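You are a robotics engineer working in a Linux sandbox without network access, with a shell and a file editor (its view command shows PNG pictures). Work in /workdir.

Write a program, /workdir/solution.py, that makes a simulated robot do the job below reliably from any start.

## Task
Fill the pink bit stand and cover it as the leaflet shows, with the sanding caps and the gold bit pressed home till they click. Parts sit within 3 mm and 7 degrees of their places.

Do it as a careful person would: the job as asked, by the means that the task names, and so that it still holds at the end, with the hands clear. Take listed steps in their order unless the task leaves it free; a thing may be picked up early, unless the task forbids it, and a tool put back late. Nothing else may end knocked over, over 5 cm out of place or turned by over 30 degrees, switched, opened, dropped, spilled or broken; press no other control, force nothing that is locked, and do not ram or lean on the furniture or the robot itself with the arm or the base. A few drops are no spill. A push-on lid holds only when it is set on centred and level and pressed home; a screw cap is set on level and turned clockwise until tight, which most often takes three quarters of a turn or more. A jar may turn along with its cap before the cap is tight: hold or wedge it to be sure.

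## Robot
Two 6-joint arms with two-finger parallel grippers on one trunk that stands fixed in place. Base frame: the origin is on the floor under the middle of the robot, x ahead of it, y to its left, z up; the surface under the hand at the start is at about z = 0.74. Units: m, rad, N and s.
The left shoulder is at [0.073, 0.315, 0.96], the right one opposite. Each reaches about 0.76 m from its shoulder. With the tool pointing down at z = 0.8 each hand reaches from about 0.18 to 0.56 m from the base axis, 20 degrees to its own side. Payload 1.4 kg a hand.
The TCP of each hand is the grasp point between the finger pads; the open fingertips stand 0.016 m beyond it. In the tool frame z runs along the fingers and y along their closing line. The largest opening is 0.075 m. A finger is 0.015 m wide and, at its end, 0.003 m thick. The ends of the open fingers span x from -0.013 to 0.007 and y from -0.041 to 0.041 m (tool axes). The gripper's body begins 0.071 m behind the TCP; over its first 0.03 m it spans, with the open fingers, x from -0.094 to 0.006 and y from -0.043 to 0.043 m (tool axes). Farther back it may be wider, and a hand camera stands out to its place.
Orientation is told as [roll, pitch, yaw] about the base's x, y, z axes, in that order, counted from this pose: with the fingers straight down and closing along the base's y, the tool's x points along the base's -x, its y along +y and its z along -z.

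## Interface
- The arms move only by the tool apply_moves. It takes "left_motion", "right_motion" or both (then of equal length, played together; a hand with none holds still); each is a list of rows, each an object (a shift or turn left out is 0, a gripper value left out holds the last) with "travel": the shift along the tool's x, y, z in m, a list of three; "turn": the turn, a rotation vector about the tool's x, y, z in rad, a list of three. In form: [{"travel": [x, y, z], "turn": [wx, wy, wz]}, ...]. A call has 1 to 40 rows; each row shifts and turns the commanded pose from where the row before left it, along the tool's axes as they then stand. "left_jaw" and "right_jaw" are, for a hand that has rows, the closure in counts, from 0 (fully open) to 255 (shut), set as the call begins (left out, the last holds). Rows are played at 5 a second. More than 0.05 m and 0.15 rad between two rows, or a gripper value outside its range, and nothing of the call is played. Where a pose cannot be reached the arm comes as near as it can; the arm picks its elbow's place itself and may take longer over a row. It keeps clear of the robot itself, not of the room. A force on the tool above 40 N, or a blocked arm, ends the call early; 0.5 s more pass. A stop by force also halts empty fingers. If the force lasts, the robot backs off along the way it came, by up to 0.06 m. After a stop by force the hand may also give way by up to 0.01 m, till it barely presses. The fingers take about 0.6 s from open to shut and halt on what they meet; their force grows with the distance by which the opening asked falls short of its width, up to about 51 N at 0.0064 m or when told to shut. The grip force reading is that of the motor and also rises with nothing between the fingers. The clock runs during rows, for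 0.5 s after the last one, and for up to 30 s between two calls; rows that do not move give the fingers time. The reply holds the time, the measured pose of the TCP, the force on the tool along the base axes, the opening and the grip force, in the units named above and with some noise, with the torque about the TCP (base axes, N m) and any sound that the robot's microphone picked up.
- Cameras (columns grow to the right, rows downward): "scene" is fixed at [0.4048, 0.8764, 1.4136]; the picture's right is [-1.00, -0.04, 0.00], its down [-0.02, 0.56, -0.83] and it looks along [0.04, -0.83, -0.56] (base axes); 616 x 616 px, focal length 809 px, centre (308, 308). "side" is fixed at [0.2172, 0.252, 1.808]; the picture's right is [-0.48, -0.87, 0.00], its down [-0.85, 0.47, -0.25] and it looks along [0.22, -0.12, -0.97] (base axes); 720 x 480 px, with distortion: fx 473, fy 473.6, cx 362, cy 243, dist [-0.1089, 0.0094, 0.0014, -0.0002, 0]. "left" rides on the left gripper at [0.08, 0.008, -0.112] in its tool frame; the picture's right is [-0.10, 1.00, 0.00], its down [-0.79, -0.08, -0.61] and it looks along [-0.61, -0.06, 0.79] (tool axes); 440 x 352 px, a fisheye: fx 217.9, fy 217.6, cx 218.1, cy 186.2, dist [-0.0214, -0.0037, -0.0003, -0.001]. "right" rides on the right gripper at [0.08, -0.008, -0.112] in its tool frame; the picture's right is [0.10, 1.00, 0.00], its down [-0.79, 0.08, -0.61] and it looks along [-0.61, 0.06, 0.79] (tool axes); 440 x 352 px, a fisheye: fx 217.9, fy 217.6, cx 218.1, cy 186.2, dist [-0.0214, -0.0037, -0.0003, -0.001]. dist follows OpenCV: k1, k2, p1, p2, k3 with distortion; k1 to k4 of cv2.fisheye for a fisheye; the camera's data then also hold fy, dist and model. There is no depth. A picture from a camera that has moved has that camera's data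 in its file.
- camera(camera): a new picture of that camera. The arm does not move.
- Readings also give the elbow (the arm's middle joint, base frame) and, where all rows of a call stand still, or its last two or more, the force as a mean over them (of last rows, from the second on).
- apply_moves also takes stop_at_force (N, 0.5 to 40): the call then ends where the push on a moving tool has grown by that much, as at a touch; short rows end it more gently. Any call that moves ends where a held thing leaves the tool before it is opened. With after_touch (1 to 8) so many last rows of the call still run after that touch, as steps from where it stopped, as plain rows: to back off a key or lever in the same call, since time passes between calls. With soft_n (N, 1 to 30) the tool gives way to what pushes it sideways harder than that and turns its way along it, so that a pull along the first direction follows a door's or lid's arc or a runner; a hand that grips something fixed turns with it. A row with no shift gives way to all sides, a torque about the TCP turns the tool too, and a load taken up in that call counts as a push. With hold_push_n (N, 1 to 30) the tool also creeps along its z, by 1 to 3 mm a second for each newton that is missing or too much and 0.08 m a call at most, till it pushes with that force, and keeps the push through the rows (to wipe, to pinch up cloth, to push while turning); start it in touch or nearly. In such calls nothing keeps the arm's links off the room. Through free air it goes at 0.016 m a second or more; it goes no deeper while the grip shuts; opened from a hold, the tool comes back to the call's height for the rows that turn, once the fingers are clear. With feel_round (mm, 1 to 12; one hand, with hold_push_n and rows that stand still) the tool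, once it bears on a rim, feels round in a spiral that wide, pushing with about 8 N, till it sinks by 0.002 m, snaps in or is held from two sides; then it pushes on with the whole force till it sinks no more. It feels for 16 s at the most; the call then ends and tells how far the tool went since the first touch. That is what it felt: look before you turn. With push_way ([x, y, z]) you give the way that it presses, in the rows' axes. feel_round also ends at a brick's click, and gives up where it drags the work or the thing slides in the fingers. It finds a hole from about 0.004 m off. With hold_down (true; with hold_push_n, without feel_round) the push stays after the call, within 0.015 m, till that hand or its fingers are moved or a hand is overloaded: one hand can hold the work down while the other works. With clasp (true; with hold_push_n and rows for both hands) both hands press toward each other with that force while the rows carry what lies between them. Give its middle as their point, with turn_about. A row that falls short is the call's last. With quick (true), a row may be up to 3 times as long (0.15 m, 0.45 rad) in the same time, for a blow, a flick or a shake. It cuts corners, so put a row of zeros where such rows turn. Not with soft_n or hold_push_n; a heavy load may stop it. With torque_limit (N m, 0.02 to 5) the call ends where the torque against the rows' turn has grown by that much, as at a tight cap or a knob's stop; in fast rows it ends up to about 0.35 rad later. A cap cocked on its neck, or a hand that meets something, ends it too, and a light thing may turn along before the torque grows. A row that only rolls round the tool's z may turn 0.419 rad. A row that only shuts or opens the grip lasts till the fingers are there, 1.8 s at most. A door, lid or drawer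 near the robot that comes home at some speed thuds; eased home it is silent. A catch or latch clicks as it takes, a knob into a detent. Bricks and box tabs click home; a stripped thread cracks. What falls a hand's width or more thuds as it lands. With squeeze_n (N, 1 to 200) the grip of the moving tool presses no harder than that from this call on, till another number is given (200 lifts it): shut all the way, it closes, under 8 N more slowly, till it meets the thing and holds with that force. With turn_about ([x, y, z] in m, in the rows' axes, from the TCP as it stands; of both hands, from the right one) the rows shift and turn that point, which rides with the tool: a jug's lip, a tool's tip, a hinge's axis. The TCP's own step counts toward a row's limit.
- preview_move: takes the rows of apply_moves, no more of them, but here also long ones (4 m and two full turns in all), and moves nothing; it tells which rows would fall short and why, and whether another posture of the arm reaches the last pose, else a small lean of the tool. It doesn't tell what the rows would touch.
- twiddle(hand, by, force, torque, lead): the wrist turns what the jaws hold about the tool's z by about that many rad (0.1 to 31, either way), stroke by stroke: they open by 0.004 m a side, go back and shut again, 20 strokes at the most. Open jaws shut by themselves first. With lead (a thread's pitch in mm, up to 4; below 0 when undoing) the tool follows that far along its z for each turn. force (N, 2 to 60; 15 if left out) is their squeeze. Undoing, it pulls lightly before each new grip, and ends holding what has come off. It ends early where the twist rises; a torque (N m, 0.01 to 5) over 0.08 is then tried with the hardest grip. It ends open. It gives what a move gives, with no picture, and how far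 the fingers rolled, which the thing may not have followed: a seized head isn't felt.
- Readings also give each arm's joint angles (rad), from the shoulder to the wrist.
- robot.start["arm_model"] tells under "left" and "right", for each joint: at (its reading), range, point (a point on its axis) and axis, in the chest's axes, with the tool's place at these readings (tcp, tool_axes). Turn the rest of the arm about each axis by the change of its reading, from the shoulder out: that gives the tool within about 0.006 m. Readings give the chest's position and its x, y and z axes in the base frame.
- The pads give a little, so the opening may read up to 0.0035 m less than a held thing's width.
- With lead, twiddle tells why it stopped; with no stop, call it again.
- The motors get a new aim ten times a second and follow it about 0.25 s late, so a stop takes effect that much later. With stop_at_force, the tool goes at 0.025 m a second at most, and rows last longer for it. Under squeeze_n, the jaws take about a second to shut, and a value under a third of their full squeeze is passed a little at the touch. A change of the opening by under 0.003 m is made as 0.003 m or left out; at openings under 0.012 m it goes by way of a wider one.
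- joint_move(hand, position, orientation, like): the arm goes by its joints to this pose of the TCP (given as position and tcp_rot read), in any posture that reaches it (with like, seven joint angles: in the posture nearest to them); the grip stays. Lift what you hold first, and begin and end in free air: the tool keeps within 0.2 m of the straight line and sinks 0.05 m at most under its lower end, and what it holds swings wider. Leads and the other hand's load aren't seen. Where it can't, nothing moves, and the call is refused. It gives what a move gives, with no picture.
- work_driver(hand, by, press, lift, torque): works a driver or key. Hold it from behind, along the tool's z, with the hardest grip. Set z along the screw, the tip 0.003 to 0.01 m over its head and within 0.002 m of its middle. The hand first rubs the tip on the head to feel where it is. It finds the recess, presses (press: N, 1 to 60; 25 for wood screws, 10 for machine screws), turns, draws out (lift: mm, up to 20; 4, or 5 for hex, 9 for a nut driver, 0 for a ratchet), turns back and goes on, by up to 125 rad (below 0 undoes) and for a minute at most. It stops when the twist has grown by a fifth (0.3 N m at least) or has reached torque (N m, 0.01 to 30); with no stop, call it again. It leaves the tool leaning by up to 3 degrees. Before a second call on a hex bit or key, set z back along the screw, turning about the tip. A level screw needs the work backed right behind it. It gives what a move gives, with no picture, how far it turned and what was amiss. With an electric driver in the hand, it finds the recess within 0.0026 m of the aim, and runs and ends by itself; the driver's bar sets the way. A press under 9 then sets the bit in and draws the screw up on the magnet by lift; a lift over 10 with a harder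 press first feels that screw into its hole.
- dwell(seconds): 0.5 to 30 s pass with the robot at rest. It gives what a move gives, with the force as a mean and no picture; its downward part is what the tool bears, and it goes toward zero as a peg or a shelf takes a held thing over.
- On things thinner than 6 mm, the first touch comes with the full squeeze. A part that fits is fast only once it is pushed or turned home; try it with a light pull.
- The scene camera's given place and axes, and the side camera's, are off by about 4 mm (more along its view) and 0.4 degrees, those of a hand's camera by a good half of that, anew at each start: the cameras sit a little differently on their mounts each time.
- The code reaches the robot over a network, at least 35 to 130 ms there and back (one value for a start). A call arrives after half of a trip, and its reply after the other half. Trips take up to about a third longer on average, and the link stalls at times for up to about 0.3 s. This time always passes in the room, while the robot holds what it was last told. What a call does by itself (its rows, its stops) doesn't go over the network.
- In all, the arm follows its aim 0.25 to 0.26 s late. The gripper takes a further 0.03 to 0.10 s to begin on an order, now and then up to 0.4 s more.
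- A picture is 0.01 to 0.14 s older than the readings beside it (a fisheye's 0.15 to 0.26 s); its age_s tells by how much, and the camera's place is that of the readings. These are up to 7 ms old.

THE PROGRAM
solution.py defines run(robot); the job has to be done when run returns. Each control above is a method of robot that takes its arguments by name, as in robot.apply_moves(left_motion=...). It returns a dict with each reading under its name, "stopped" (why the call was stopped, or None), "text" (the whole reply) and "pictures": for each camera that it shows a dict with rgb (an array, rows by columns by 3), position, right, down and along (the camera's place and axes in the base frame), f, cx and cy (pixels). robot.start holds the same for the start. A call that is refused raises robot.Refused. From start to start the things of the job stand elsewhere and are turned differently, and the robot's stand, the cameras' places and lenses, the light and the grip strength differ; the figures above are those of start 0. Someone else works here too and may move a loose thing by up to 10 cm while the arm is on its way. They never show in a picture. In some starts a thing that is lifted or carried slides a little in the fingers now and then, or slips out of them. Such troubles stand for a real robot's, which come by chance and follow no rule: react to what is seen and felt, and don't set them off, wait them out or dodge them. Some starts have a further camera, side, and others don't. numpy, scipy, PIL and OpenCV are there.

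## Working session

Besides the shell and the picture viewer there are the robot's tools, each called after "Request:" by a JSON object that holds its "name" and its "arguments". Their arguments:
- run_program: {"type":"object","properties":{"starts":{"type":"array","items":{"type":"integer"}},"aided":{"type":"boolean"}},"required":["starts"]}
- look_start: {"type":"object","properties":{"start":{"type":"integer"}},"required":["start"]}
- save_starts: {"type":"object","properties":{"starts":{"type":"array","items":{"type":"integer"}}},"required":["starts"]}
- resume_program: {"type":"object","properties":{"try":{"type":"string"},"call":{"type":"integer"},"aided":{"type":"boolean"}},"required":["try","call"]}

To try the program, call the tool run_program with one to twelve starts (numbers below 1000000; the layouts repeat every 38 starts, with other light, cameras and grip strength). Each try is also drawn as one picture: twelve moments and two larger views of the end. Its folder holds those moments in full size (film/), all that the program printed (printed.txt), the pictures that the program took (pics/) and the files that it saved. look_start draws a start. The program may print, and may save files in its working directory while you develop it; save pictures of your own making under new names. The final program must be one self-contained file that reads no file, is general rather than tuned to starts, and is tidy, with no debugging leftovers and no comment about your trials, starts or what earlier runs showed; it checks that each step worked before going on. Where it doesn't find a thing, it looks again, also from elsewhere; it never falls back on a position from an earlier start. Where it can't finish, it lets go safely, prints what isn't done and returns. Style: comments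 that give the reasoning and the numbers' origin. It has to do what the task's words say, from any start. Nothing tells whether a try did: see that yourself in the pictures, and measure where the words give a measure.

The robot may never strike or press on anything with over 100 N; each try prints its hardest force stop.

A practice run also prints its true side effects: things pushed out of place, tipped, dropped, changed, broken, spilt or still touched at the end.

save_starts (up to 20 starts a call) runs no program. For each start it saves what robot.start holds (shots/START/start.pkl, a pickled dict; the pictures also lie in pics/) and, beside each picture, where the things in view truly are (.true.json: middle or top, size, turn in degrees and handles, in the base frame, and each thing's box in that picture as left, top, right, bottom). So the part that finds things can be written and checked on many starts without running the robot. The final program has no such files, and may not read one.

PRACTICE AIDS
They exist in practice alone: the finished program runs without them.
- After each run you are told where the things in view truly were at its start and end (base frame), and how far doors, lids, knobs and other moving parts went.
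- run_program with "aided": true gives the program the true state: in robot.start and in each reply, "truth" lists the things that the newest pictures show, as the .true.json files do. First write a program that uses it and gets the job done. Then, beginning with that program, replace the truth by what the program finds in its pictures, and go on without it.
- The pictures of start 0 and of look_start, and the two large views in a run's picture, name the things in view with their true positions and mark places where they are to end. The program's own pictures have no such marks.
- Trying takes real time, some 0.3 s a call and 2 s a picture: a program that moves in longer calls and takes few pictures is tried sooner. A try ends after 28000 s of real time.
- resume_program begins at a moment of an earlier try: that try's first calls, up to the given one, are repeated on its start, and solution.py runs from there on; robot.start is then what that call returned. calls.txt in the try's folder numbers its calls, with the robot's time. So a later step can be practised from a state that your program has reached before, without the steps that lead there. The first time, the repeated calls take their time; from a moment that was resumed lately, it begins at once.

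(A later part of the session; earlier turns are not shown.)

```bash
cd /workdir; grep -n "orange 3" -A8 runs/055_start2001/log.txt | cut -c1-150; cat src/i_gauge.py; cat src/e_room.py
```

```text
140:===== orange 3 t 423.9
141-  [v66 look l t call 214]
142-  [v67 look l  call 216]
143-  [v68 look l s call 218]
144-  fit orange m0.60 [173, 194, 746] [-0.3, 0.95, 0.01] err [-3.9 -1.9 -0. ] tilt 90
145-options [(np.float64(1.85), 'orange', True), (np.float64(1.9), 'orange', False)]
146-!!!!! SETBACK no way to take the orange
147-===== orange 4 t 436.0
148-  [v69 look l s call 221]
from h_plan import *


# ---------------------------------------------------------------- a part in the fingers
# The pads centre a part between them, but where it sits along and across them, and at what slant,
# only a look from the side tells. One hand shows it to the other over the bare end of the table.

GAUGE_POINT = np.array([0.29, 0, 0.92])
# The fingers' side view (mm, x and z in the tool's frame), a mean over many such pictures.
STRAIGHT_SIDE = np.array([(6.5, 8), (6.5, -30)]) * MM
FLARE_SIDE = np.array([(-14.0, 6), (-16, 4), (-23, -4), (-30, -12), (-37.6, -20)]) * MM
PAD_MIDDLE = np.array([0, 0, 0.008])
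STEEL = unit([-1, 0, 1])           # metal may be darker or brighter than the wood, but is never as red


def gauge_poses(arms, hand, room):
    """Poses of the hand that shows and the hand that looks, whose camera sights along the closing line.
    Of some places those come first at which it has bare wood behind the part."""
    side = 1 if hand == "left" else -1
    showing = placed(tool_axes(0, 35 * DEG, -side * 50 * DEG), GAUGE_POINT, (0.008, 0, 0.014))
    back = showing[:3, 1] * np.sign(showing[2, 1])
    looking = placed(tool_axes(-side * 30 * DEG, -32 * DEG, side * 35 * DEG), GAUGE_POINT + 0.125 * back,
                     arms[OTHER[hand]].true_mount[:3, 3])
    shifts = grid([0, -0.012], np.arange(-0.12, 0.13, 0.04), 0).reshape(-1, 3)
    sight = GAUGE_POINT + shifts[:, None] - np.arange(0.1, 0.3, 0.02)[:, None] * back
    worth = np.minimum(room.distance(sight).min(1), 0.07) - 0.1 * norm(shifts)
    return [(shifted(showing, shift), shifted(looking, shift)) for shift in shifts[np.argsort(-worth)[:3]]]


def finger_sides(eye, opening):
    """Outline of both fingers from the side: at each height, the outermost of their four edges. The
    weights see the wood behind them, but hardly the grey ribs on them."""
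    edges = []
    for corners, outward in ((STRAIGHT_SIDE, EX), (FLARE_SIDE, -EX)):
        z = np.linspace(corners[0, 1], corners[-1, 1], 21)
        x, y = np.interp(-z, -corners[:, 1], corners[:, 0]), opening / 2 + np.interp(z, FINGER_Z, FINGER_THICK)
        four = np.array([np.stack([x, v + 0 * z, z], 1) for v in (-y, -opening / 2, opening / 2, y)])
        tangent = unit(np.gradient(four[1], axis=0))
        normal = unit(cross(tangent, four[1] - eye))
        normal *= np.sign(normal @ outward)[:, None]
        outermost = np.sum(unit(four - eye) * normal, -1).argmax(0)
        edges.append(Edges(four[outermost, np.arange(len(z))], tangent, normal, unit([-1, 0, 0.6])))
    return Edges(*Edges.join(edges).fields()[:4])


def part_sides(part, eye):
    """Outline of a part (in its own frame, as is the eye) that is seen from the side, against wood."""
    sideways = unit(cross(UP, eye))
    nearward = cross(sideways, UP)
    steel = part.heights < part.profile[0, 0]
    colour = np.array(PALETTE[part.colour], float)
    weight = np.where(steel[:, None], STEEL, tint(colour, WOOD) if part.colour == "gold" else unit(colour - WOOD))
    slope = np.gradient(part.radii, part.heights)
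    even = np.abs(slope) < 0.7
    edges = [Edges(part.heights[:, None] * UP + side * part.radii[:, None] * sideways,
                   unit(UP + side * slope[:, None] * sideways), side * sideways, weight).only(even) for side in (-1, 1)]
    # Of the foot's circle the half shows that lies outermost as the eye sees it.
    c = np.linspace(-0.6, 0.6, 9)[:, None]
    foot = part.radii[0] * (c * sideways - np.sign(eye[2]) * np.sqrt(1 - c * c) * -nearward)
    return Edges.join([Edges(*Edges.join(edges).fields()[:4]), Edges(foot, sideways, -UP, weight[0])])


def side_view(view, tool, opening):
    """The other hand's picture less the fingers, with its pose in their frame; None if they are not found."""
    view = view.seen_from(tool)
    fingers = finger_sides(view.eye, opening)
    shift, _ = best_shift(view, fingers, 36)
    middle = fingers.point.mean(0)
    first = view.rays(view.project(middle) + shift) * norm(middle - view.eye) + view.eye - middle
    spread = np.diag([5 * MM, 3 * MM, 5 * MM, 0.012, 0.03, 0.012]) ** 2
    motion, _, agreeing = register(view, fingers, spread, np.r_[first, 0, 0, 0], 5)
    if agreeing.mean() < 0.55:
        return None
    view = view.seen_from(motion).without(hand_clouds(np.eye(4), opening)[:4], 2)
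    view.shared = {}
    return view


def rounding(view, cap, held):
    """By how much the corners of the end that is taken for a cap's foot are cut off: under 1 mm of
    blur at the square open end, over 1.6 mm at the closed one."""
    local = view.seen_from(held)
    cells = grid(np.arange(-2.5 * MM, 4 * MM, 0.1 * MM), np.linspace(-1, 1, 161) * (cap.radius + 2 * MM), 0)
    uv = local.project(cells[..., :1] * UP + cells[..., 1:2] * unit(cross(UP, local.eye)))
    green = local.read(uv, how=cv2.INTER_CUBIC)[..., 1]
    inside = (green <= (np.median(green[0]) + np.median(green[33:48, 50:-50])) / 2) & local.shows(uv)
    inside = np.r_[cells[inside] @ np.array([1, 1j, 0]), 4 * MM]
    # How far it reaches to one side, a corner, the end, a corner and the other side, for some slants.
    reach = (inside[:, None, None] / np.exp(1j * DEG * (np.arange(-12, 13)[:, None] + np.arange(90, 271, 45)))).real
    return np.min(reach.max(0) @ np.array([0.354, -0.5, 0.707, -0.5, 0.354]))


def swung(held, swing):
    """A part's frame after it has swung about the middle of the grip."""
    return frame(rot(EY * swing), PAD_MIDDLE) @ frame(None, -PAD_MIDDLE) @ held


def seek_bit(view, bit, expected):
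    """Where a held bit has most of its edges on real ones. It may have been taken the other way round."""
    tries = []
    for start, doubt in ((expected, 0), (expected @ bit.flip, 20)):
        for swing in np.arange(-42, 43, 3) * DEG:
            M = swung(start, swing)
            local = view.seen_from(M)
            shift, votes = best_shift(local, part_sides(bit, local.eye), 14)
            ray = view.rays(view.project(M[:3, 3]) + shift)
            tries.append((votes - 6 * abs(swing) - doubt, frame(M[:3, :3], view.eye - ray * view.eye[1] / ray[1])))
    return max(tries, key=lambda t: t[0])[1]


def seek_cap(view, cap, expected):
    """Only some millimetres of a cap's edges stand out of the fingers, so it is sought by its area: it
    has to cover what is of its colour and nothing else. Of like places the nearest counts."""
    steps = np.arange(-75, 76) * 0.4 * MM
    cells = grid(steps, steps, 0)[..., [0, 2, 1]] + PINCH
    uv = view.project(cells)
    own = colour_chances(view.read(uv), dict(tray=1, stand=1, wall=0))[..., COLOURS.index("cap")]
    evidence, shifts, tries = np.float32((2 * own - 0.8) * view.shows(uv)), (cells - PINCH)[55:-55, 55:-55], []
    for swing in np.arange(-96, 97, 4) * DEG:
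        x, _, z = np.moveaxis(carry(inverse(swung(expected, swing)), cells[20:-20, 20:-20]), -1, 0)
        inside = np.float32(np.abs(x) < np.interp(z, *cap.profile.T, left=0, right=0))
        votes = cv2.matchTemplate(evidence, inside, cv2.TM_CCORR) - (norm(shifts) / (2 * MM)) ** 2 - 14 * abs(swing)
        tries.append((votes.max(), shifted(swung(expected, swing), shifts.reshape(-1, 3)[votes.argmax()])))
    return max(tries, key=lambda t: t[0])[1]


def gauge(view, part, expected):
    """How much of a held part's outline is found in a side view, and its frame in the tool's frame."""
    M = (seek_cap if part.is_cap else seek_bit)(view, part, expected)
    local = view.seen_from(M)
    edges = part_sides(part, local.eye)
    in_plane = np.kron(np.eye(2), M[:3, :3].T) * [1.5 * MM, 1e-5, 1.5 * MM, 1e-4, 0.06, 1e-4]
    motion, _, agreeing = register(local, edges, in_plane @ in_plane.T, reach=5)
    seen, M = local.shows(local.project(carry(motion, edges.point))).sum(), M @ motion
    return agreeing.sum() / (seen + 3), M @ part.flip if part.is_cap and rounding(view, part, M) > 1.3 * MM else M
from d_track import *


# ---------------------------------------------------------------- keeping clear

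def tool_axes(azimuth, tilt, roll=0.0):
    """Tool orientations: pointing down, then swung by tilt toward the azimuth with the camera's side
    low (a negative tilt leans back, with the fingers' flare low), then rolled out of that plane."""
    azimuth, tilt, roll = np.broadcast_arrays(azimuth, tilt, roll)
    return spin(2, azimuth) @ spin(0, roll) @ spin(1, -tilt) @ frame(DOWN_POSE)


def placed(turns, points, origin=(0, 0, 0)):
    """Poses with these orientations whose point origin (tool frame) lies at the points."""
    M = np.array(turns)
    M[..., :3, 3] = points - M[..., :3, :3] @ np.asarray(origin, float)
    return M


def inverse_all(poses):
    M = np.zeros_like(poses)
    M[..., :3, :3], M[..., 3, 3] = np.swapaxes(poses[..., :3, :3], -1, -2), 1
    M[..., :3, 3] = -(poses[..., None, :3, 3] @ poses[..., :3, :3])[..., 0, :]
    return M


def carry_all(poses, points):
    return points @ np.swapaxes(poses[..., :3, :3], -1, -2) + poses[..., None, :3, 3]


def moved_balls(M, balls):
    return np.c_[carry(M, balls[:, :3]), balls[:, 3]]


def bearing(hand, point):
    """Azimuth of a point from a hand's shoulder."""
    d = point - SHOULDER[hand]
    return np.arctan2(d[1], d[0])


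def box_balls(box, step=6 * MM):
    """Points along a box's upper edges, which a flat side of the hand may meet between its own points."""
    (x0, y0, _), (x1, y1, z) = box.low, box.high
    p = [(x, y, z) for x in np.arange(x0, x1, step) for y in (y0, y1)]
    p += [(x, y, z) for y in np.arange(y0, y1, step) for x in (x0, x1)]
    return np.c_[carry(box.M, p), np.zeros(len(p))]


class Room:
    """Obstacles above the table: boxes, and balls as rows of x, y, z and radius."""

    def __init__(self, boxes=(), balls=()):
        self.boxes = list(boxes)
        self.balls = np.concatenate([np.zeros((0, 4)), *balls])

    def near(self, point, reach):
        return Room([box for box in self.boxes if box.distance(point) < reach],
                    [self.balls[norm(self.balls[:, :3] - point) < reach]])

    def distance(self, points):
        d = np.full(points.shape[:-1], 1.0)
        for box in self.boxes:
            d = np.minimum(d, box.distance(points))
        if len(self.balls):
            d = np.minimum(d, (norm(points[..., None, :] - self.balls[:, :3]) - self.balls[:, 3]).min(-1))
        return d

    def clearance(self, poses, opening, enough=0.03):
        """Least distance of a hand in each pose from the obstacles, counted up to enough."""
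        least, opening = np.full(len(poses), enough), np.broadcast_to(opening, len(poses))
        if self.boxes:
            points = carry_all(poses, hand_points(opening))
            tops = [box.corners()[:, 2].max() + enough for box in self.boxes]
            pose, k = np.nonzero(points[..., 2] < max(tops))
            points = points[pose, k]
            for box, top in zip(self.boxes, tops):
                low = points[:, 2] < top
                np.minimum.at(least, pose[low], box.distance(points[low]))
        # Most balls are plainly beyond the fingertips or beside the fingers.
        p = self.balls[:, :3] @ poses[:, :3, :3] - poses[:, None, :3, 3] @ poses[:, :3, :3]
        reach, back = enough + self.balls[:, 3], TIP - p[..., 2]
        pose, k = np.nonzero((back > -reach) & (np.abs(p[..., 1]) < opening[:, None] / 2 + 0.6 * back + 2 * reach))
        np.minimum.at(least, pose, hand_distance(p[pose, k], opening[pose]) - self.balls[k, 3])
        return least


def height_of_hand(poses, opening):
    """Height of a hand's lowest point over the table."""
    up = poses[:, 2, :3]
    return (up @ SHUT_HAND.T + (up * np.reshape(opening, (-1, 1))) @ HAND_SPREAD.T).min(1) + poses[:, 2, 3] - TABLE


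def arm_balls(arm, q):
    """Balls that enclose an arm from its elbow to the fingertips, for many postures."""
    frames = arm.chain(q, arm.true_links)
    elbow, wrist, yaw = (frames[i][..., :3, 3] for i in (2, 3, 4))
    links = np.stack([elbow + t * (wrist - elbow) for t in (0, 0.25, 0.5, 0.75, 1)] + [yaw], -2)
    centres = np.concatenate([links, carry_all(frames[-1], HAND_BALLS[:, :3])], -2)
    radii = np.r_[[0.055] * 6, HAND_BALLS[:, 3]]
    return np.concatenate([centres, np.broadcast_to(radii[:, None], centres.shape[:-1] + (1,))], -1)


def ball_gap(a, b):
    return (norm(a[..., :, None, :3] - b[..., None, :, :3]) - a[..., :, None, 3] - b[..., None, :, 3]).min((-1, -2))
```

```bash
cd /workdir; cat src/f_rig.py
```

```text
from e_room import *


# ---------------------------------------------------------------- moving and looking

class Setback(Exception):
    """A step did not work; the job takes stock and tries again."""


def attempt(action, *args):
    """Do something; returns whether it worked."""
    try:
        action(*args)
        return True
    except Setback as setback:
        print("Setback:", setback)
        DEV.log("!!!!! SETBACK", setback)  #DEV
        return False


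def persist(action, *args):
    return any(attempt(action, *args) for _ in range(3))


NO_LOAD = np.zeros((0, 4))
# Out at the side, where a hand is in nobody's way.
PARKED = {hand: placed(tool_axes(side * 10 * DEG, 20 * DEG), np.array([0.27, side * 0.45, 0.96]))
          for hand, side in (("left", 1), ("right", -1))}
FIRM, GENTLE = 200, 25             # squeezes in N: no limit, and what a thin cap bears
TRAVEL_ROOM = 0.02                 # the tool cuts corners by about this much at full speed


def hand_clouds(pose, opening):
    """A hand as convex pieces: each finger in two (its flare is hollow), then the boxes."""
    points = hand_points(opening)
    fingers, boxes = points[:-27 * len(HAND_BOXES)], points[-27 * len(HAND_BOXES):]
    pieces = [fingers[(side * fingers[:, 1] > 0) & part]
              for side in (-1, 1) for part in (fingers[:, 2] > -0.034, fingers[:, 2] < -0.03)]
    return [carry(pose, p) for p in pieces + np.split(boxes, len(HAND_BOXES))]


def ball_cloud(balls):
    corners = unit(np.array(np.meshgrid(*[(-1, 0, 1)] * 3)).reshape(3, -1).T)
    return (balls[:, None, :3] + balls[:, None, 3:] * corners).reshape(-1, 3)


class Rig:
    """Both arms. Poses are true ones, in the world's frame; only the rows go by the motors' readings."""

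    def __init__(self, robot):
        self.robot, self.reply = robot, robot.start
        self.tracker = Tracker()
        self.arms = self.tracker.arms
        self.aim = {hand: reading_pose(self.reply, hand) for hand in HANDS}     # what is commanded
        self.q = {hand: self.arms[hand].read_angles(self.aim[hand]) for hand in HANDS}
        self.gain = {hand: np.ones(3) for hand in HANDS}
        self.clicks = 0                    # how many have been heard
        for hand in HANDS:
            self.arms[hand].mount = inverse(self.aim[hand]) @ View(hand, robot.start["pictures"][hand]).told
        self.tracker.apply(0)

    def pose(self, hand):
        return self.arms[hand].pose(self.q[hand])

    def opening(self, hand):
        return max(round(self.reply[hand + "_opening"], 4), 1e-4)

    def play(self, hand, postures, hold=1, jaw=None, **options):
        """Command the postures, one to a row, and stay at the last one for some more rows."""
        arm = self.arms[hand]
        poses = [arm.read_pose(limited(q, arm.read_angles(self.aim[hand]))) for q in postures]
        poses += (poses or [self.aim[hand]])[-1:] * hold
        if jaw is not None:
            options[hand + "_jaw"] = int(round(255 * (1 - min(jaw / WIDE_OPEN, 1))))
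        for first in range(0, len(poses), 40):
            chain = [self.aim[hand]] + poses[first:first + 40]
            steps = [twist(inverse(a) @ b) for a, b in zip(chain, chain[1:])]
            rows = [{"travel": s[:3].tolist(), "turn": s[3:].tolist()} for s in steps]
            try:
                self.reply = self.robot.apply_moves(**{hand + "_motion": rows}, **options)
            except self.robot.Refused as refusal:
                raise Setback(f"a move was refused: {refusal}")
            self.aim[hand] = chain[-1]
            self.clicks += sum(line.startswith("heard") and ("snap" in line or "click" in line)
                               for line in self.reply["text"].splitlines())
            for h in HANDS:
                q = self.arms[h].read_angles(reading_pose(self.reply, h))
                self.tracker.joints_turned(h, q - self.q[h])
                self.q[h] = q
            trouble = self.reply["stopped"] or ("out of reach" in self.reply["text"] and "out of reach")
            if trouble:                      # the robot then goes on from where it is; a stop holds both arms
                for h in HANDS if self.reply["stopped"] else [hand]:
                    self.aim[h] = reading_pose(self.reply, h)
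                if len(postures) or self.reply["stopped"]:
                    raise Setback(f"the {hand} arm stopped: {trouble}")

    def push(self, hand):
        """The upward force on the tool; the joints' friction is in it."""
        return self.reply[hand + "_contact_force"][2]

    def jaws(self, hand, opening, **options):
        self.play(hand, [], hold=3, jaw=opening, **options)

    def shut(self, hand, force, rows=5):
        """Even the jolt of the jaws' touch may stop the call, which is then repeated."""
        persist(lambda: self.play(hand, [], hold=rows, jaw=0, squeeze_n=force))
        DEV.log("  shut", force, self.opening(hand) / MM, self.reply[hand + "_grip_force"], self.reply[hand + "_contact_force"], "t", self.reply["time_s"])  #DEV

    def grasp(self, hand, force):
        """Shut the jaws and return how wide they stay. They first close slowly, which gives the soft arm
        time to centre itself on the thing. On a thin one they may leave out the small step from there
        to the full squeeze of some 50 N, and then need a run-up."""
        self.shut(hand, 6, rows=9)
        self.shut(hand, force)
        if not self.empty(hand) and self.reply[hand + "_grip_force"] < min(force, 50) / 2:
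            self.jaws(hand, self.opening(hand) + 4 * MM)
            self.shut(hand, force)
        return self.opening(hand)

    def empty(self, hand):
        """Shut jaws read 0.1 mm. They may also stop 1 mm short, as wide as on a shank, but without force."""
        return self.opening(hand) < (0.5 * MM if self.reply[hand + "_grip_force"] > 2 else 2 * MM)

    def follow(self, hand, path, pace=0.04, **options):
        """Play a finely drawn path, slowly at both ends. What the command is ahead of the arm (its
        sag and friction) is kept, so that the tool does not jump at the start."""
        arm = self.arms[hand]
        path = path + arm.read_angles(self.aim[hand]) - self.q[hand]
        poses = arm.read_pose(path)
        # A row may hold 0.05 m and 0.15 rad, so a radian counts as a third of a metre.
        way = np.cumsum([0] + [max(d, a / 3) for d, a in map(gap, poses, poses[1:])])
        marks = [0]
        while marks[-1] < way[-1] or len(marks) < 2:
            marks.append(marks[-1] + min(pace, 0.01 + 0.8 * marks[-1], 0.005 + 0.6 * (way[-1] - marks[-1])))
        self.play(hand, np.stack([np.interp(marks[1:], way, joint) for joint in path.T], 1), **options)

    def straight(self, hand, start, goal):
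        """Postures along the straight line between two poses."""
        d, a = gap(start, goal)
        steps = np.linspace(0, 1, int(max(d / 0.01, a / 0.05)) + 2)
        return self.arms[hand].angles(np.array([blend(start, goal, t) for t in steps]))

    def move(self, hand, step, pace=0.02, **options):
        """Shift the tool in a straight line. It keeps the orientation that the soft wrist gives it."""
        path = self.straight(hand, self.pose(hand), shifted(self.pose(hand), step))
        if leeway(path).min() < min(leeway(path[0]), 0.02) - 0.02:
            raise Setback("a straight move is out of reach")
        self.follow(hand, path, pace, **options)

    def bring(self, hand, origin, goal, pace=0.02):
        """Take a point of the tool straight to a place."""
        self.move(hand, goal - carry(self.pose(hand), origin), pace)

    def rise(self, hand, height):
        """Go straight up, as far as the arm can."""
        path = self.straight(hand, self.pose(hand), shifted(self.pose(hand), UP * height))
        free = leeway(path) > min(leeway(path[0]), 0.04) - 0.02
        self.follow(hand, path[:np.cumprod(free).sum()], 0.02)

    def ease(self, hand, aim):
        """Take the command back to where it was before a push. It may be 0.1 m ahead of the soft arm then,
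        and the tool would drag on what it presses if it set off any other way."""
        d, a = gap(self.aim[hand], aim)
        ends = self.arms[hand].read_angles(np.array([self.aim[hand], aim]))
        self.play(hand, np.linspace(*ends, int(max(d / 0.008, a / 0.04)) + 2)[1:])

    def settle(self, hand, origin, goal, within=0.7 * MM, tries=4):
        """Correct until a point of the tool is at the goal; returns what is still missing. Friction
        leaves some 0.6 mm at random after each move, so a full correction would only chase that."""
        for left in range(tries, -1, -1):
            miss = goal - carry(self.pose(hand), origin)
            if norm(miss) < within or not left:
                return miss
            step = 0.8 * miss * min(1, 0.012 / norm(miss))
            self.play(hand, [self.arms[hand].read_angles(shifted(self.aim[hand], step))], hold=0)

    def align(self, hand, goal, origin):
        """Go to a pose nearby, correcting the tool's turn as well as the place of a point of it."""
        for _ in range(4):
            self.follow(hand, self.straight(hand, self.pose(hand), goal), 0.015, hold=0)
            if gap(self.pose(hand), goal)[1] < 0.25 * DEG:
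                break
        self.settle(hand, origin, carry(goal, origin), 0.5 * MM)

    def room_for(self, hand, postures, room, opening, load=NO_LOAD):
        """Least distance of the hand and its load (balls in the tool's frame) from anything."""
        poses = self.arms[hand].pose(postures)
        other = arm_balls(self.arms[OTHER[hand]], self.q[OTHER[hand]])
        least = [room.clearance(poses, opening), height_of_hand(poses, opening),
                 ball_gap(arm_balls(self.arms[hand], postures), other)]
        if len(load):
            centres = carry_all(poses, load[:, :3])
            least.append((np.minimum(room.distance(centres), centres[..., 2] - TABLE) - load[:, 3]).min(1))
        return np.min(least, 0)

    def travel(self, hand, goal, room, load=NO_LOAD, jaw=None):
        """Go to a pose by the joints: directly if that is clear, else over the top or by the side."""
        arm, ends = self.arms[hand], (self.pose(hand), goal)
        opening = round(max(self.opening(hand), jaw or 0), 3)
        DEV.aim(self, hand)  #DEV
        routes = []
        for via in ([], [arm.angles(PARKED[hand])]):
            for lift in (0, 0.03, 0.06, 0.1, 0.15):
                lines = (self.straight(hand, M, shifted(M, UP * np.clip(0.98 - M[2, 3], 0, lift))) for M in ends)
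                # Where the wrist can bend no further the tool swings out, and still gains height.
                up, down = (limited(line, line[0]) for line in lines)
                corners = [up[-1], *via, down[-1]]
                legs = [np.linspace(a, b, int(np.abs(b - a).max() / 0.04) + 2) for a, b in zip(corners, corners[1:])]
                path = np.concatenate([up, *legs, down[::-1]])
                clear = self.room_for(hand, path, room, opening, load)
                way = np.r_[0, np.cumsum(norm(np.diff(arm.pose(path)[:, :3, 3], axis=0)))]
                wanted = np.minimum(np.minimum(clear[0] + way / 4, clear[-1] + (way[-1] - way) / 4), TRAVEL_ROOM)
                wanted[:len(up) - 1], wanted[len(path) - len(down) + 1:] = wanted[0], wanted[-1]
                routes.append(((clear - wanted).min() - 0.02 * len(via), path))
                if (clear - wanted).min() > -2 * MM:
                    return self.follow(hand, path, jaw=jaw, hold=2)
        short, path = max(routes, key=lambda route: route[0])
        if short < -0.8 * TRAVEL_ROOM:
            raise Setback("no clear way for the " + hand + " hand")
        self.follow(hand, path, pace=0.02, jaw=jaw, hold=2)

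    def viewpoints(self, hand, target, room, distances):
        """Clear poses from which a hand's camera sees a point above its fingers: (poses, sight lines)."""
        arm = self.arms[hand]
        azimuth, tilt, distance = (a.ravel() for a in np.meshgrid(
            bearing(hand, target) + np.arange(-120, 121, 15) * DEG, np.arange(-35, 61, 12) * DEG, distances))
        # The nearer the point, the higher in the picture it has to be for the fingers to pass over it.
        rise = np.interp(distance, (0.13, 0.2), (36 * DEG, 22 * DEG))
        sight = np.stack([0 * rise, -np.sin(rise), np.cos(rise)], 1) * distance[:, None] @ arm.true_mount[:3, :3].T
        turns = tool_axes(azimuth, tilt)
        sight = np.einsum("nij,nj->ni", turns[:, :3, :3], sight)
        poses = placed(turns, target - sight, arm.true_mount[:3, 3])
        q = arm.angles(poses)
        # With the elbow nearly straight, the joints' friction reads as a force that can stop a move.
        good = (leeway(q) > 0.12) & (q[:, 2] > LOW_LIMIT[2] + 0.33) & (poses[:, 0, 3] > 0.2)
        good[good] = self.room_for(hand, q[good], room, round(self.opening(hand), 3)) > 0.022
        return poses[good], sight[good]

    def picture(self, hand):
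        """A picture of a hand's camera, less its own fingers."""
        view = View(hand, self.robot.camera(camera=hand)["pictures"][hand])
        if self.opening(hand) > WIDE_OPEN - MM:
            self.tracker.see_fingers(view, hand, self.q[hand])
        view.pose = self.tracker.camera(hand, self.q[hand])
        view = view.without(hand_clouds(self.pose(hand), self.opening(hand))[:6], 1)
        self.gain[hand] = view.balance(self.gain[hand])
        return view

    def look(self, hand, marks, covers=()):
        """Take a picture and learn from the landmarks in it. covers are clouds of things that hide them."""
        view, other = self.picture(hand), OTHER[hand]
        links = arm_balls(self.arms[other], self.q[other])[:6]
        view = view.without(hand_clouds(self.pose(other), self.opening(other)) + [ball_cloud(links)], 4)
        bare = view.without(covers, 2)
        marks = sorted(marks, key=lambda name: -self.tracker.prominence(bare, name))
        view.marks = [name for name in marks if self.tracker.follow(bare, hand, self.q[hand], name)]
        view.pose = self.tracker.camera(hand, self.q[hand])
        return view
```

```bash
cd /workdir; cat src/h_plan.py; sed -n 268,395p src/k_job.py
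```

```text
from g_parts import *


# ---------------------------------------------------------------- planning a grasp
# Each way to do a step gets a risk, a rough chance of trouble, and the least risky is taken.
# A bit that lies flat can be carried straight to its hole only if it happens to point the right
# way: the hand has to lean back by 35 degrees to take it and forward by 55 to stand it up. Any other
# is first laid out on the bare end of the table, pointing that way.

SPINS = np.arange(0, 360, 10) * DEG
SLANTS = np.arange(-35, 66, 5) * DEG       # those at which a hand can hold a part upright
THUMB = np.array([0.0018, 0, TIP])         # the middle of the shut fingertips
PINCH = np.array([0, 0, 0.012])            # the point of the tool that has to be exact in a grasp
LET_GO = 6 * MM                            # the jaws open by this much to release a part
RUN_UP = 20 * MM                           # a push begins this far off, which leaves room for the fingers' flare


class Plan:
    """A hand at a pose, open by so much, round a part of that width whose frame in the tool's is held."""

    def __init__(self, risk=np.inf, hand=None, pose=None, opening=None, held=None, width=None):
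        self.risk, self.hand, self.pose, self.opening, self.held, self.width = risk, hand, pose, opening, held, width
        self.wedged, self.pin = False, None        # for a wedged bit, how the other hand holds the tray


def held_frames(slant, skew, height, x, depth):
    """Frames of a part in the tool's. slant is the angle from the fingers' direction to its foot, toward
    the camera, and skew its angle to the pads; the point at that height of its axis is at (x, 0, depth)."""
    M = spin(1, slant + np.pi) @ spin(0, skew)
    M[..., :3, 3] = np.stack(np.broadcast_arrays(x, 0, depth), -1) - np.asarray(height)[..., None] * M[..., :3, 2]
    return M


def slant_of(held):
    return np.arctan2(-held[..., 0, 2], -held[..., 2, 2])


def nearness(clearance):
    """Risk of passing a thing this closely, when place and motion are each good to a millimetre."""
    return np.where(clearance > 0, 0.25 * np.exp(-np.maximum(clearance, 0) / (1.4 * MM)), 0.25 - clearance / (12 * MM))


def pose_risks(arm, poses, opening, fixed, loose, lifts=(0,)):
    """Risk of having a hand in each pose, and at some heights over it, among things that give way
    and things that do not. What cannot be done at all has a risk over 1, which grows with the fault."""
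    opening = np.broadcast_to(opening, len(poses))
    height = height_of_hand(poses, opening)
    risk = 0.15 * nearness(height) + np.maximum(-height, 0) / (3 * MM) + 8 * np.maximum(poses[:, 2, 2] + 0.42, 0)
    hopeful = risk < 3
    risk[~hopeful] += 2
    at = np.flatnonzero(hopeful)
    raised = np.repeat(poses[None, at], len(lifts), 0)
    raised[..., 2, 3] += np.array(lifts)[:, None]
    free = leeway(arm.angles(raised[::max(len(lifts) - 1, 1)], 1)).min(0)
    risk[at] += 0.04 * np.exp(-np.maximum(free, 0) / 0.15) + 10 * np.clip(0.07 - free, 0, 0.2)
    at, raised = at[free > -0.1], raised[:, free > -0.1]
    hard, soft = (room.clearance(raised.reshape(-1, 4, 4), np.tile(opening[at], len(lifts)), 0.008)
                  .reshape(len(lifts), -1).min(0) for room in (fixed, loose))
    risk[at] += 0.7 * nearness(hard) + np.maximum(-hard, 0) / (4 * MM) + nearness(soft)
    return risk


def way_down(part):
    """Heights over a grasp or a goal at which the hand is checked; from the last it is clear of the part."""
    return np.array([0, 0.15, 0.35, 0.65, 1]) * max(0.034, 0.65 * part.length)


def grip_risks(part, slant, skew, height, x, depth):
    """How surely the pads close on a part: (risk, its frame once they have squared it, its width)."""
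    by_ends = np.abs(skew) > 55 * DEG
    held = held_frames(slant, np.sign(skew) * by_ends * np.pi / 2, height, x, depth)
    inside = within_pad(carry_all(held, part.heights[:, None] * UP))
    # The pads may meet what lies up to 1.5 mm outside them, and can count on what is as far inside.
    radius = np.where(inside > -1.5 * MM, part.radii, 0).max(1)
    inside = np.where(part.radii > radius[:, None] - 0.4 * MM, inside, -0.01)
    length, deepest = np.clip(inside / (1.5 * MM), 0, 1).sum(1), inside.max(1)
    balls = part.balls(np.eye(4))
    fouled = (balls[:, 3] - finger_distance(carry_all(held, balls[:, :3]), 2 * radius[:, None] + MM)).max(1)
    by_sides = (0.2 * np.exp(-length / 3) + np.maximum(fouled, 0) / (4 * MM) + 0.03 * (radius < 2 * MM)
                + 0.22 * skew ** 2)
    ends = within_pad(carry_all(held_frames(slant, skew, height, x, depth), np.outer([0, part.length], UP))).min(1)
    deepest = np.where(by_ends, ends, deepest)
    risk = np.where(by_ends, (0.04 if part.is_cap else 0.14) + 0.3 * (np.abs(skew) - np.pi / 2) ** 2, by_sides)
    risk += 0.35 * np.exp(-np.maximum(deepest, 0) / (1.3 * MM)) + np.maximum(-deepest, 0) / (3 * MM)
    held[by_ends, 1, 3] = -held[by_ends, 1, 2] * part.length / 2
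    return risk, held, np.where(by_ends, part.length, 2 * radius)


def goal_plan(arm, goal, held, width, fixed, loose, lifts):
    """Poses and risks, for every turn about its axis, of bringing a part in some holds to its goal."""
    poses = goal @ spin(2, SPINS) @ inverse_all(held)[..., None, :, :]
    fixed, loose = fixed.near(goal[:3, 3], 0.3), loose.near(goal[:3, 3], 0.3)
    risks = pose_risks(arm, poses.reshape(-1, 4, 4), width + LET_GO, fixed, loose, lifts)
    return poses, risks.reshape(poses.shape[:-2])


def goal_risks(arm, part, goal, fixed, loose):
    """What each slant risks at the goal. The more a hand leans, the more it slips sideways as it pushes."""
    held = held_frames(SLANTS, 0 * SLANTS, part.waist + 0 * SLANTS, 0, 0.011)
    risks = goal_plan(arm, goal, held, 2 * part.radius, fixed, loose, way_down(part)[::4])[1]
    return risks.min(1) + 0.04 * SLANTS ** 2


def laying_rise(slant):
    """The least angle at which a part held at this slant can be let go over the table."""
    middle = np.where(slant > 0, 100 * DEG, -80 * DEG)
    return np.maximum(np.abs(slant - middle) - 45 * DEG, 0)


def breed(risks_of, genes, low, high, scale):
    """The least risky genes within bounds: the best of each round have children that differ from them
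    by less and less."""
    for k, size in enumerate(np.geomspace(1, 0.1, 9)):
        risks = risks_of(genes)
        order = np.argsort(risks)[:max(40 - 6 * k, 5)]
        shape = (170, len(scale))
        changes = size * scale * RANDOM.normal(size=shape) * (RANDOM.random(shape) < 0.6)
        genes = np.r_[genes[order], np.clip(np.resize(genes[order], shape) + changes, low, high)]
    return risks[order[0]], genes[:1]


def hopeful(arm, poses, most=600):
    """Most poses drawn at random are plainly out of the question; these are the numbers of the best."""
    keep = np.flatnonzero((poses[:, 2, 2] < -0.42) & (height_of_hand(poses, 0.02) > -5 * MM))
    return keep[np.argsort(-np.minimum(leeway(arm.angles(poses[keep], 1)), 0.07), kind="stable")[:most]]


def best_grasp(arm, hand, part, onward, fixed, loose, tried, firm):
    """The least risky way for a hand to take a part. onward gives what each slant risks at the goal;
    with None the part is only to be laid down elsewhere. tried are poses that failed. For a firm pull
    the pads have to reach past the head's lower end, as it creeps out of them a little."""
    M = part.frame()
    fixed, loose = fixed.near(part.centre, 0.22), loose.near(part.centre, 0.22)
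    neighbours = loose.balls[norm(loose.balls[:, None] - part.balls()).min(1) > 0]

    def poses_of(genes):
        return M @ spin(2, genes[:, 5]) @ inverse_all(held_frames(*genes[:, :5].T))

    def risks_of(genes):
        slant, skew, poses = genes[:, 0], genes[:, 1], poses_of(genes)
        risk, held, width = grip_risks(part, *genes[:, :5].T)
        opening = np.minimum(width + genes[:, 6], WIDE_OPEN)
        risk += pose_risks(arm, poses, opening, fixed, loose, way_down(part))
        others = carry_all(inverse_all(poses), neighbours[:, :3])            # would they be pinched along with it?
        caught = np.minimum(within_pad(others) + neighbours[:, 3], opening[:, None] / 2 - np.abs(others[..., 1]))
        risk += 0.3 * np.clip(caught.max(1, initial=-1) / (2 * MM) + 0.3, 0, 1)
        if onward is None:
            risk += 0.12 * laying_rise(slant_of(held)) * (np.abs(skew) < 55 * DEG)
        else:                              # its foot has to stand out, and the head must not swing
            risk += np.interp(slant, SLANTS, onward) + (width < 3 * MM)
            risk += 0.1 * np.clip(1 + within_pad(held[:, :3, 3]) / (4 * MM), 0, 3)
        if firm:
            head = carry_all(held, np.outer(part.profile[0, 0] + np.array([1, 8]) * MM, UP))
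            risk += 40 * np.maximum(4 * MM - within_pad(head).min(1), 0) + 0.1 * slant ** 2 + np.abs(skew)
        for pose in tried:
            risk += 0.1 * np.exp(-np.abs(poses - pose)[:, :3].reshape(len(poses), -1).sum(1) / 0.8)
        return risk

    # Genes: slant, skew, height, x, depth, turn about the part's axis, and what the jaws open beyond it.
    low = np.array([-4, -np.pi / 2, 2 * MM, -6 * MM, 3 * MM, -4, 4 * MM])
    high = np.array([4, np.pi / 2, part.length - 2 * MM, 5 * MM, 15.5 * MM, 4, 24 * MM])
    if onward is not None:
        low[:3] = SLANTS[0], 0, max(part.profile[0, 0] + 2 * MM, part.waist - 10 * MM)
        high[:3] = SLANTS[-1], 0, min(high[2], part.waist + 10 * MM)
    genes = RANDOM.uniform(low, high, (5000, 7))
    genes[:, 3:5] = RANDOM.uniform((-1 * MM, 10 * MM), (3 * MM, 14 * MM), (len(genes), 2))
    if onward is None:
        genes[::3, 1] *= 0.2
        genes[1::3, 1:3] = np.c_[np.sign(genes[1::3, 1]) * np.pi / 2, 0 * genes[1::3, 1] + part.length / 2]
    genes = genes[hopeful(arm, poses_of(genes))]
    if not len(genes):
        return Plan()
    risk, best = breed(risks_of, genes, low, high, np.array([0.2, 0.2, 3 * MM, 1.5 * MM, 1.5 * MM, 0.2, 4 * MM]))
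    _, held, width = grip_risks(part, *best[:, :5].T)
    return Plan(risk, hand, poses_of(best)[0], min(width[0] + best[0, 6], WIDE_OPEN), held[0], width[0])


def best_pin(arm, hand, tray, part, fixed, loose):
    """How shut fingertips can hold the tray down and leave the other hand room to pull at a part."""
    base, block = TRAY_BOXES
    bit = carry(inverse(tray), part.centre)[:2]
    puller = np.c_[part.centre - HAND_BALLS[:3, 2:3] * UP, HAND_BALLS[:3, 3]]

    def poses_of(genes):
        x, y, azimuth, tilt, roll = genes.T
        poses = placed(tool_axes(azimuth, tilt) @ spin(2, roll), carry(tray, np.c_[x, y, 0 * x]), THUMB)
        floor = np.where(x > block.low[0] + 10 * MM, TRAY_TOP, base.high[2])          # the block or the ledge
        poses[:, 2, 3] += floor + 4 * MM - (carry_all(poses, SHUT_HAND[:12])[..., 2].min(1) - TABLE)
        return poses

    def risks_of(genes):
        poses, edges = poses_of(genes), np.array([base.low[:2], base.high[:2]])
        # The tray would tip about the edge from which the fingertips have the worst lever against the pull.
        lever = ((genes[:, None, :2] - edges) / (bit - edges)).min((1, 2))
        q = arm.angles(poses, 1)
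        crowded = np.maximum(0.012 - ball_gap(arm_balls(arm, q), puller), 0)
        return (pose_risks(arm, poses, 0, fixed, loose, (0, 0.008, 0.02, 0.04)) + 0.6 * (1 - lever) ** 2
                + 0.05 * genes[:, 3] ** 2 + 12 * crowded + 0.4 * np.maximum(0.3 - leeway(q), 0))

    # Genes: x and y on the tray, azimuth, tilt, and the roll about the fingers.
    ahead = bearing(hand, part.centre)
    low = np.r_[base.low[:2] + 10 * MM, ahead - 1.2, 0, -2]
    high = np.r_[block.high[:2] - 10 * MM, ahead + 1.2, 62 * DEG, 2]
    genes = RANDOM.uniform(low, high, (6000, 5))
    genes = genes[hopeful(arm, poses_of(genes))]
    if not len(genes):
        return Plan()
    risk, best = breed(risks_of, genes, low, high, np.array([8 * MM, 8 * MM, 0.15, 0.08, 0.2]))
    return Plan(risk, hand, poses_of(best)[0], 0)


def best_push(arm, hand, tray, home, room):
    """How shut fingertips can push at a wall of the tray's block so that it gets nearer its home, clear of
    all else: (plan, the stroke). What is left of the way counts as a risk, with 0.1 m for a radian.
    Pushed off its middle, the tray turns as if its friction sat 0.07 m from there."""
    way = np.r_[(home - tray)[:2, 3], twist(inverse(tray) @ home)[5]]
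    rim, itself = box_balls(TRAY_BOXES[0], 0.015)[:, :3], Room([box.at(tray) for box in TRAY_BOXES])
    apart = min(room.distance(carry(tray, rim)).min(), 0.02)

    def pushes_of(genes):
        """The tool's first poses, and from the tray's middle the points pushed at and the ways pushed."""
        turns = spin(2, np.round(genes[:, 0]) * np.pi / 2)
        lever = (genes[:, 1:2] * turns[:, :3, 1] - turns[:, :3, 0]) * TRAY_BOXES[1].high @ tray[:3, :3].T
        inward = unit(turns[:, :3, 0] @ tray[:3, :3].T * (1, 1, 0))
        poses = placed(tool_axes(genes[:, 3], genes[:, 4]), tray[:3, 3] + lever - RUN_UP * inward, THUMB)
        poses[:, 2, 3] += 0.011 - height_of_hand(poses, 0)           # halfway between ledge and top
        return poses, lever, inward

    def risks_of(genes):
        poses, lever, inward = pushes_of(genes)
        stroke = genes[:, 2:3] * inward
        turn = cross(lever, stroke)[:, 2] / (0.07 ** 2 + norm(lever) ** 2)
        risk = pose_risks(arm, poses, 0, itself, Room(), (0, 0.04)) + 0.05 * genes[:, 4] ** 2
        for share in (0, 0.5, 1):
            turns = spin(2, share * turn)
            swung = np.einsum("nij,nj->ni", turns[:, :3, :3], lever)
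            trays = placed(turns @ tray, tray[:3, 3] + lever - swung + share * stroke)
            hands = placed(poses, poses[:, :3, 3] + share * (stroke + RUN_UP * inward))
            risk += pose_risks(arm, hands, 0, room, Room(), (0, 0.04))
            risk += 50 * np.maximum(apart - room.distance(carry_all(trays, rim)).min(1), 0)
        return risk + 3 * norm((np.c_[(trays - tray)[:, :2, 3], turn] - way) * (1, 1, 0.1))

    # Genes: the wall, the place along it, the stroke's length, and the hand's azimuth and tilt.
    ahead = bearing(hand, tray[:3, 3])
    low, high = np.array([-0.5, -0.75, 0, ahead - 1.5, 0]), np.array([3.5, 0.75, 0.05, ahead + 1.5, 40 * DEG])
    risk, best = breed(risks_of, RANDOM.uniform(low, high, (500, 5)), low, high, (high - low) / 8)
    poses, _, inward = pushes_of(best)
    return Plan(risk, hand, poses[0], 0), (RUN_UP + best[0, 2]) * inward[0]


def lying_frames(part, places, headings, rise):
    """Frames of a part with its middle over the places, rising by an angle, just clear of the table."""
    turns = spin(2, headings) @ spin(1, np.pi / 2 - rise)
    middles = places + UP * (0.8 * MM - (part.skin @ turns[0, 2, :3]).min())
    return placed(np.tile(turns, (len(places), 1, 1)), np.repeat(middles, len(turns), 0), UP * part.middle)


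def best_lay(arms, grasp, part, onward, fixed, loose, marks):
    """Where to lay a held part so that a hand can take it leaning back: (plan, the part's frame).
    onward gives, by hand, what that risks at the goal."""
    side = 1 if grasp.hand == "left" else -1
    places = grid([0.27, 0.31, 0.35], side * np.arange(-0.1, 0.46, 0.05), TABLE).reshape(-1, 3)
    headings = np.arange(0, 360, 20) * DEG
    flat = lying_frames(part, places, headings, 0)
    leaning = flat @ inverse(held_frames(55 * DEG, 0, part.waist, 0, 0.0135))
    later = np.min([risk + pose_risks(arms[hand], leaning, 0.025, fixed, loose) for hand, risk in onward.items()], 0)
    # It should lie well apart from all else, so that it is easy to see and may roll a little.
    beads = carry_all(flat, part.balls(np.eye(4))[:, :3])
    apart = np.minimum(fixed.distance(beads), loose.distance(beads)).min(1)
    later = np.minimum(later, 1) + 0.3 * np.exp(-apart / 0.025)
    # But far from the landmarks, a camera's place is known only to some 5 mm.
    later += 0.8 * np.maximum(norm(flat[:, None, :3, 3] - marks).min(1) - 0.25, 0)
    order = np.argsort(later + 0.03 * RANDOM.random(len(later)))[:100]
    best, opening = (Plan(), None), min(grasp.width + LET_GO, WIDE_OPEN)
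    for rise in np.array([0, 25, -25, 50, -50]) * DEG:           # let go at an angle, it falls over by itself
        if 0.12 * abs(rise) + later[order].min() < best[0].risk:
            frames = lying_frames(part, places, headings, rise)[order]
            poses = (frames[:, None] @ spin(2, SPINS) @ inverse(grasp.held)).reshape(-1, 4, 4)
            drop = np.maximum(1.5 * MM - height_of_hand(poses, opening), 0)
            poses[:, 2, 3] += drop
            risks = pose_risks(arms[grasp.hand], poses, opening, fixed, loose) + drop / (80 * MM) + 0.12 * abs(rise)
            risks += np.repeat(later[order], len(SPINS))
            risks += 2 * np.maximum(np.abs(poses[:, 2, 1]) - 0.5, 0)         # it would rest on the lower finger
            i = risks.argmin()
            if risks[i] < best[0].risk:
                best = Plan(risks[i], grasp.hand, poses[i], opening, grasp.held, grasp.width), frames[i // len(SPINS)]
    return best
        rig, scene, grip, hand = self.rig, self.scene, self.grip, self.grip.hand
        scene.stow(OTHER[hand])
        width = rig.opening(hand) + MM
        kin = [p for p in self.kin(self.part) if p.radius - 0.6 * MM < width / 2 < max(p.radius, p.collar) + MM]
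        for showing, looking in gauge_poses(rig.arms, hand, Room(scene.boxes(), [scene.balls()])):
            rig.travel(hand, showing, scene.room(), scene.loads[hand])
            rig.travel(OTHER[hand], looking, scene.room(), jaw=0.004)
            picture = rig.picture(OTHER[hand])
            scene.stow(OTHER[hand])
            self.still_held()
            view = side_view(picture, rig.pose(hand), width)
            if not view: DEV.save(picture, "nofingers", width=width, hand=hand)  #DEV
            fits = [(*gauge(view, part, grip.held), part) for part in kin or [self.part] if view]
            share, held, part = max(fits, key=lambda f: f[0] + 0.05 * (f[2] is self.part), default=(0, None, None))
            DEV.gauge(view, fits, grip, width)  #DEV
            if share > 0.5:
                break
        if share <= 0.5:
            raise Setback("how the " + self.part.name + " is held is not to be seen")
        if part is not self.part:
            self.part.centre, self.part.axis = part.centre, part.axis
            part.lose(None)
        grip.held, grip.width, part.gauged = held, width, True
        self.hold(part, grip)

    # ------------------------------------------------------------ putting in

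    def sink(self, hand, origin, level, depths):
        """Lower a point of the tool to depths under a level, stage by stage, until it is stopped: it then
        lags behind the command, by about a millimetre for 2.5 N. Returns the depth reached and the lag."""
        rig = self.rig
        free, asked = rig.push(hand), level - carry(rig.pose(hand), origin)[2]
        for depth in depths:
            rig.move(hand, -UP * (depth - asked), 0.004)
            asked, reached = depth, level - carry(rig.pose(hand), origin)[2]
            if asked - reached > (1.3 * MM if rig.push(hand) > free + 4.5 else 4 * MM):
                break
        return reached, asked - reached

    def watch_goal(self):
        """A picture of the holding hand; returns whether it tells where the goal is. The handpiece
        leans anew whenever it is touched, so its collet is sighted itself."""
        view = self.scene.look(self.grip.hand, self.scene.marks)
        if self.part.name != "gold":
            return bool(view.marks)
        found = find_collet([view], carry(self.stand(), self.collet), 6 * MM)
        if found is not None:
            self.collet = carry(inverse(self.stand()), found)
        return found is not None

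    def thread(self, pokes=12):
        """Feel for a hole with the held part's foot. Each poke that is stopped speaks against the ground
        it touched, and the next goes where the hole is then likeliest. Returns whether it went in.
        The gold bit may also pass beside the handpiece, so it is pressed on until it meets the hole's floor."""
        rig, hand, foot = self.rig, self.grip.hand, self.grip.held[:3, 3]
        gold, play, clicks = self.part.name == "gold", self.socket(self.part).play, rig.clicks
        ahead = unit((rig.pose(hand)[:3, 2] - rig.pose(hand)[:3, 0]) * (1, 1, 0))
        axes = np.array([ahead, cross(UP, ahead)])
        steps = np.arange(-5, 5.1, 0.25)
        spots = grid(steps, steps, 0)[..., :2]
        chance = np.exp(-np.sum((spots / (1.1, 0.9)) ** 2, -1) / 2) + 0.04 * np.exp(-np.sum(spots ** 2, -1) / 12)
        spots = self.bias[hand] + spots * play
        for poke in range(pokes):
            if poke % 3 == 0 or gold:
                self.watch_goal()
            socket = self.socket(self.part)
            mouth = carry(self.stand(), socket.mouth)
            spot = spots.reshape(-1, 2)[ndimage.gaussian_filter(chance, 2).argmax()]
            rig.bring(hand, foot, mouth + spot @ axes + UP * 3.5 * MM)
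            rig.settle(hand, foot, mouth + spot @ axes + UP * 2.5 * MM, 0.5 * play, 3)
            start, unloaded = axes @ (carry(rig.pose(hand), foot) - mouth), rig.aim[hand]
            stages = np.linspace(3 * MM, socket.let_go, int(socket.let_go / (2.8 * MM)) + 1)
            depth, lag = self.sink(hand, foot, mouth[2], stages)
            self.tracker.loosen("stand", TOUCHED / 2)
            end = axes @ (carry(rig.pose(hand), foot) - mouth)
            DEV.log("poke", spot / MM, start / MM, end / MM, "depth", round(depth / MM, 1), "lag", round(lag / MM, 1), "push", rig.push(hand), DEV.truth(self.part, self, carry(rig.pose(hand), foot)))  #DEV
            self.still_held()
            sunk = depth > socket.sure
            if sunk and (not gold or self.press(hand, foot, 30, clicks, HOLE_DEPTH + 3 * MM - depth)):
                self.bias[hand] = self.bias[hand] + 0.3 * (end - self.bias[hand]) * (MM / play) ** 2
                return True
            for touched in (start, end):       # what passes the handpiece's top is 7 mm from its middle
                reach = 4 * MM if sunk else 0.65 * play
                chance *= 1 - 0.7 * np.exp(-np.sum(((spots - touched) / reach) ** 2, -1) / 2)
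            rig.ease(hand, shifted(unloaded, UP * 4.5 * MM))
        return False

    def press(self, hand, origin, most, clicks, way=12 * MM, step=2.2 * MM):
        """Push straight down until more than so many clicks have been heard or the force is reached. The
        soft arm would slide outward under the load, so each step also takes back the drift. Returns
        whether the tool met anything within that way; it may seem to sink by 0.6 mm more for each newton."""
        rig = self.rig
        spot = carry(rig.pose(hand), origin)
        for _ in range(45):
            moved = carry(rig.pose(hand), origin) - spot
            if rig.clicks > clicks or rig.push(hand) > most or norm(moved[:2]) > 6 * MM:
                break
            if -moved[2] > way + 0.6 * MM * max(rig.push(hand), 0):
                return False
            rig.move(hand, -0.9 * moved * (1, 1, 0) - UP * step)
            DEV.log("  press", (carry(rig.pose(hand), origin) - spot) / MM, rig.push(hand), rig.clicks - clicks)  #DEV
        return True

    def thumb(self, hand, top, most, clicks):
        """Press on a point with the shut fingertips, as upright as the arm can hold them there."""
        rig, scene = self.rig, self.scene
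        azimuth, tilt = (a.ravel() for a in np.meshgrid(bearing(hand, top) + np.arange(-90, 91, 15) * DEG, SLANTS))
        poses = placed(tool_axes(azimuth, tilt), top, THUMB)
        under = Room([], [scene.balls()[norm((scene.balls()[:, :3] - top)[:, :2]) > 6 * MM]])
        risks = pose_risks(rig.arms[hand], poses, 0, scene.fixed(), under, (0, 0.02)) + 0.15 * tilt ** 2
        rig.travel(hand, shifted(poses[risks.argmin()], UP * 0.02), scene.room(), jaw=0)
        before = self.stand()
        scene.look(hand, scene.marks)
        top = carry(self.stand() @ inverse(before), top)
        rig.bring(hand, THUMB, top + UP * 4 * MM)
        rig.settle(hand, THUMB, top + UP * 2.5 * MM)
        unloaded = rig.aim[hand]
        self.press(hand, THUMB, most, clicks)
        rig.ease(hand, unloaded)
        rig.rise(hand, 0.03)

    def over_goal(self):
        """Carry the held part to just over its goal. The stand is looked at first from where nothing in
        it can be hit, as it may have been moved."""
        rig, scene, part, grip, hand = self.rig, self.scene, self.part, self.grip, self.grip.hand
        for _ in range(3):
            stand, (goal, loose) = self.stand(), self.goal(part)
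            poses, risks = goal_plan(rig.arms[hand], goal, grip.held, grip.width, scene.fixed(), loose, way_down(part))
```

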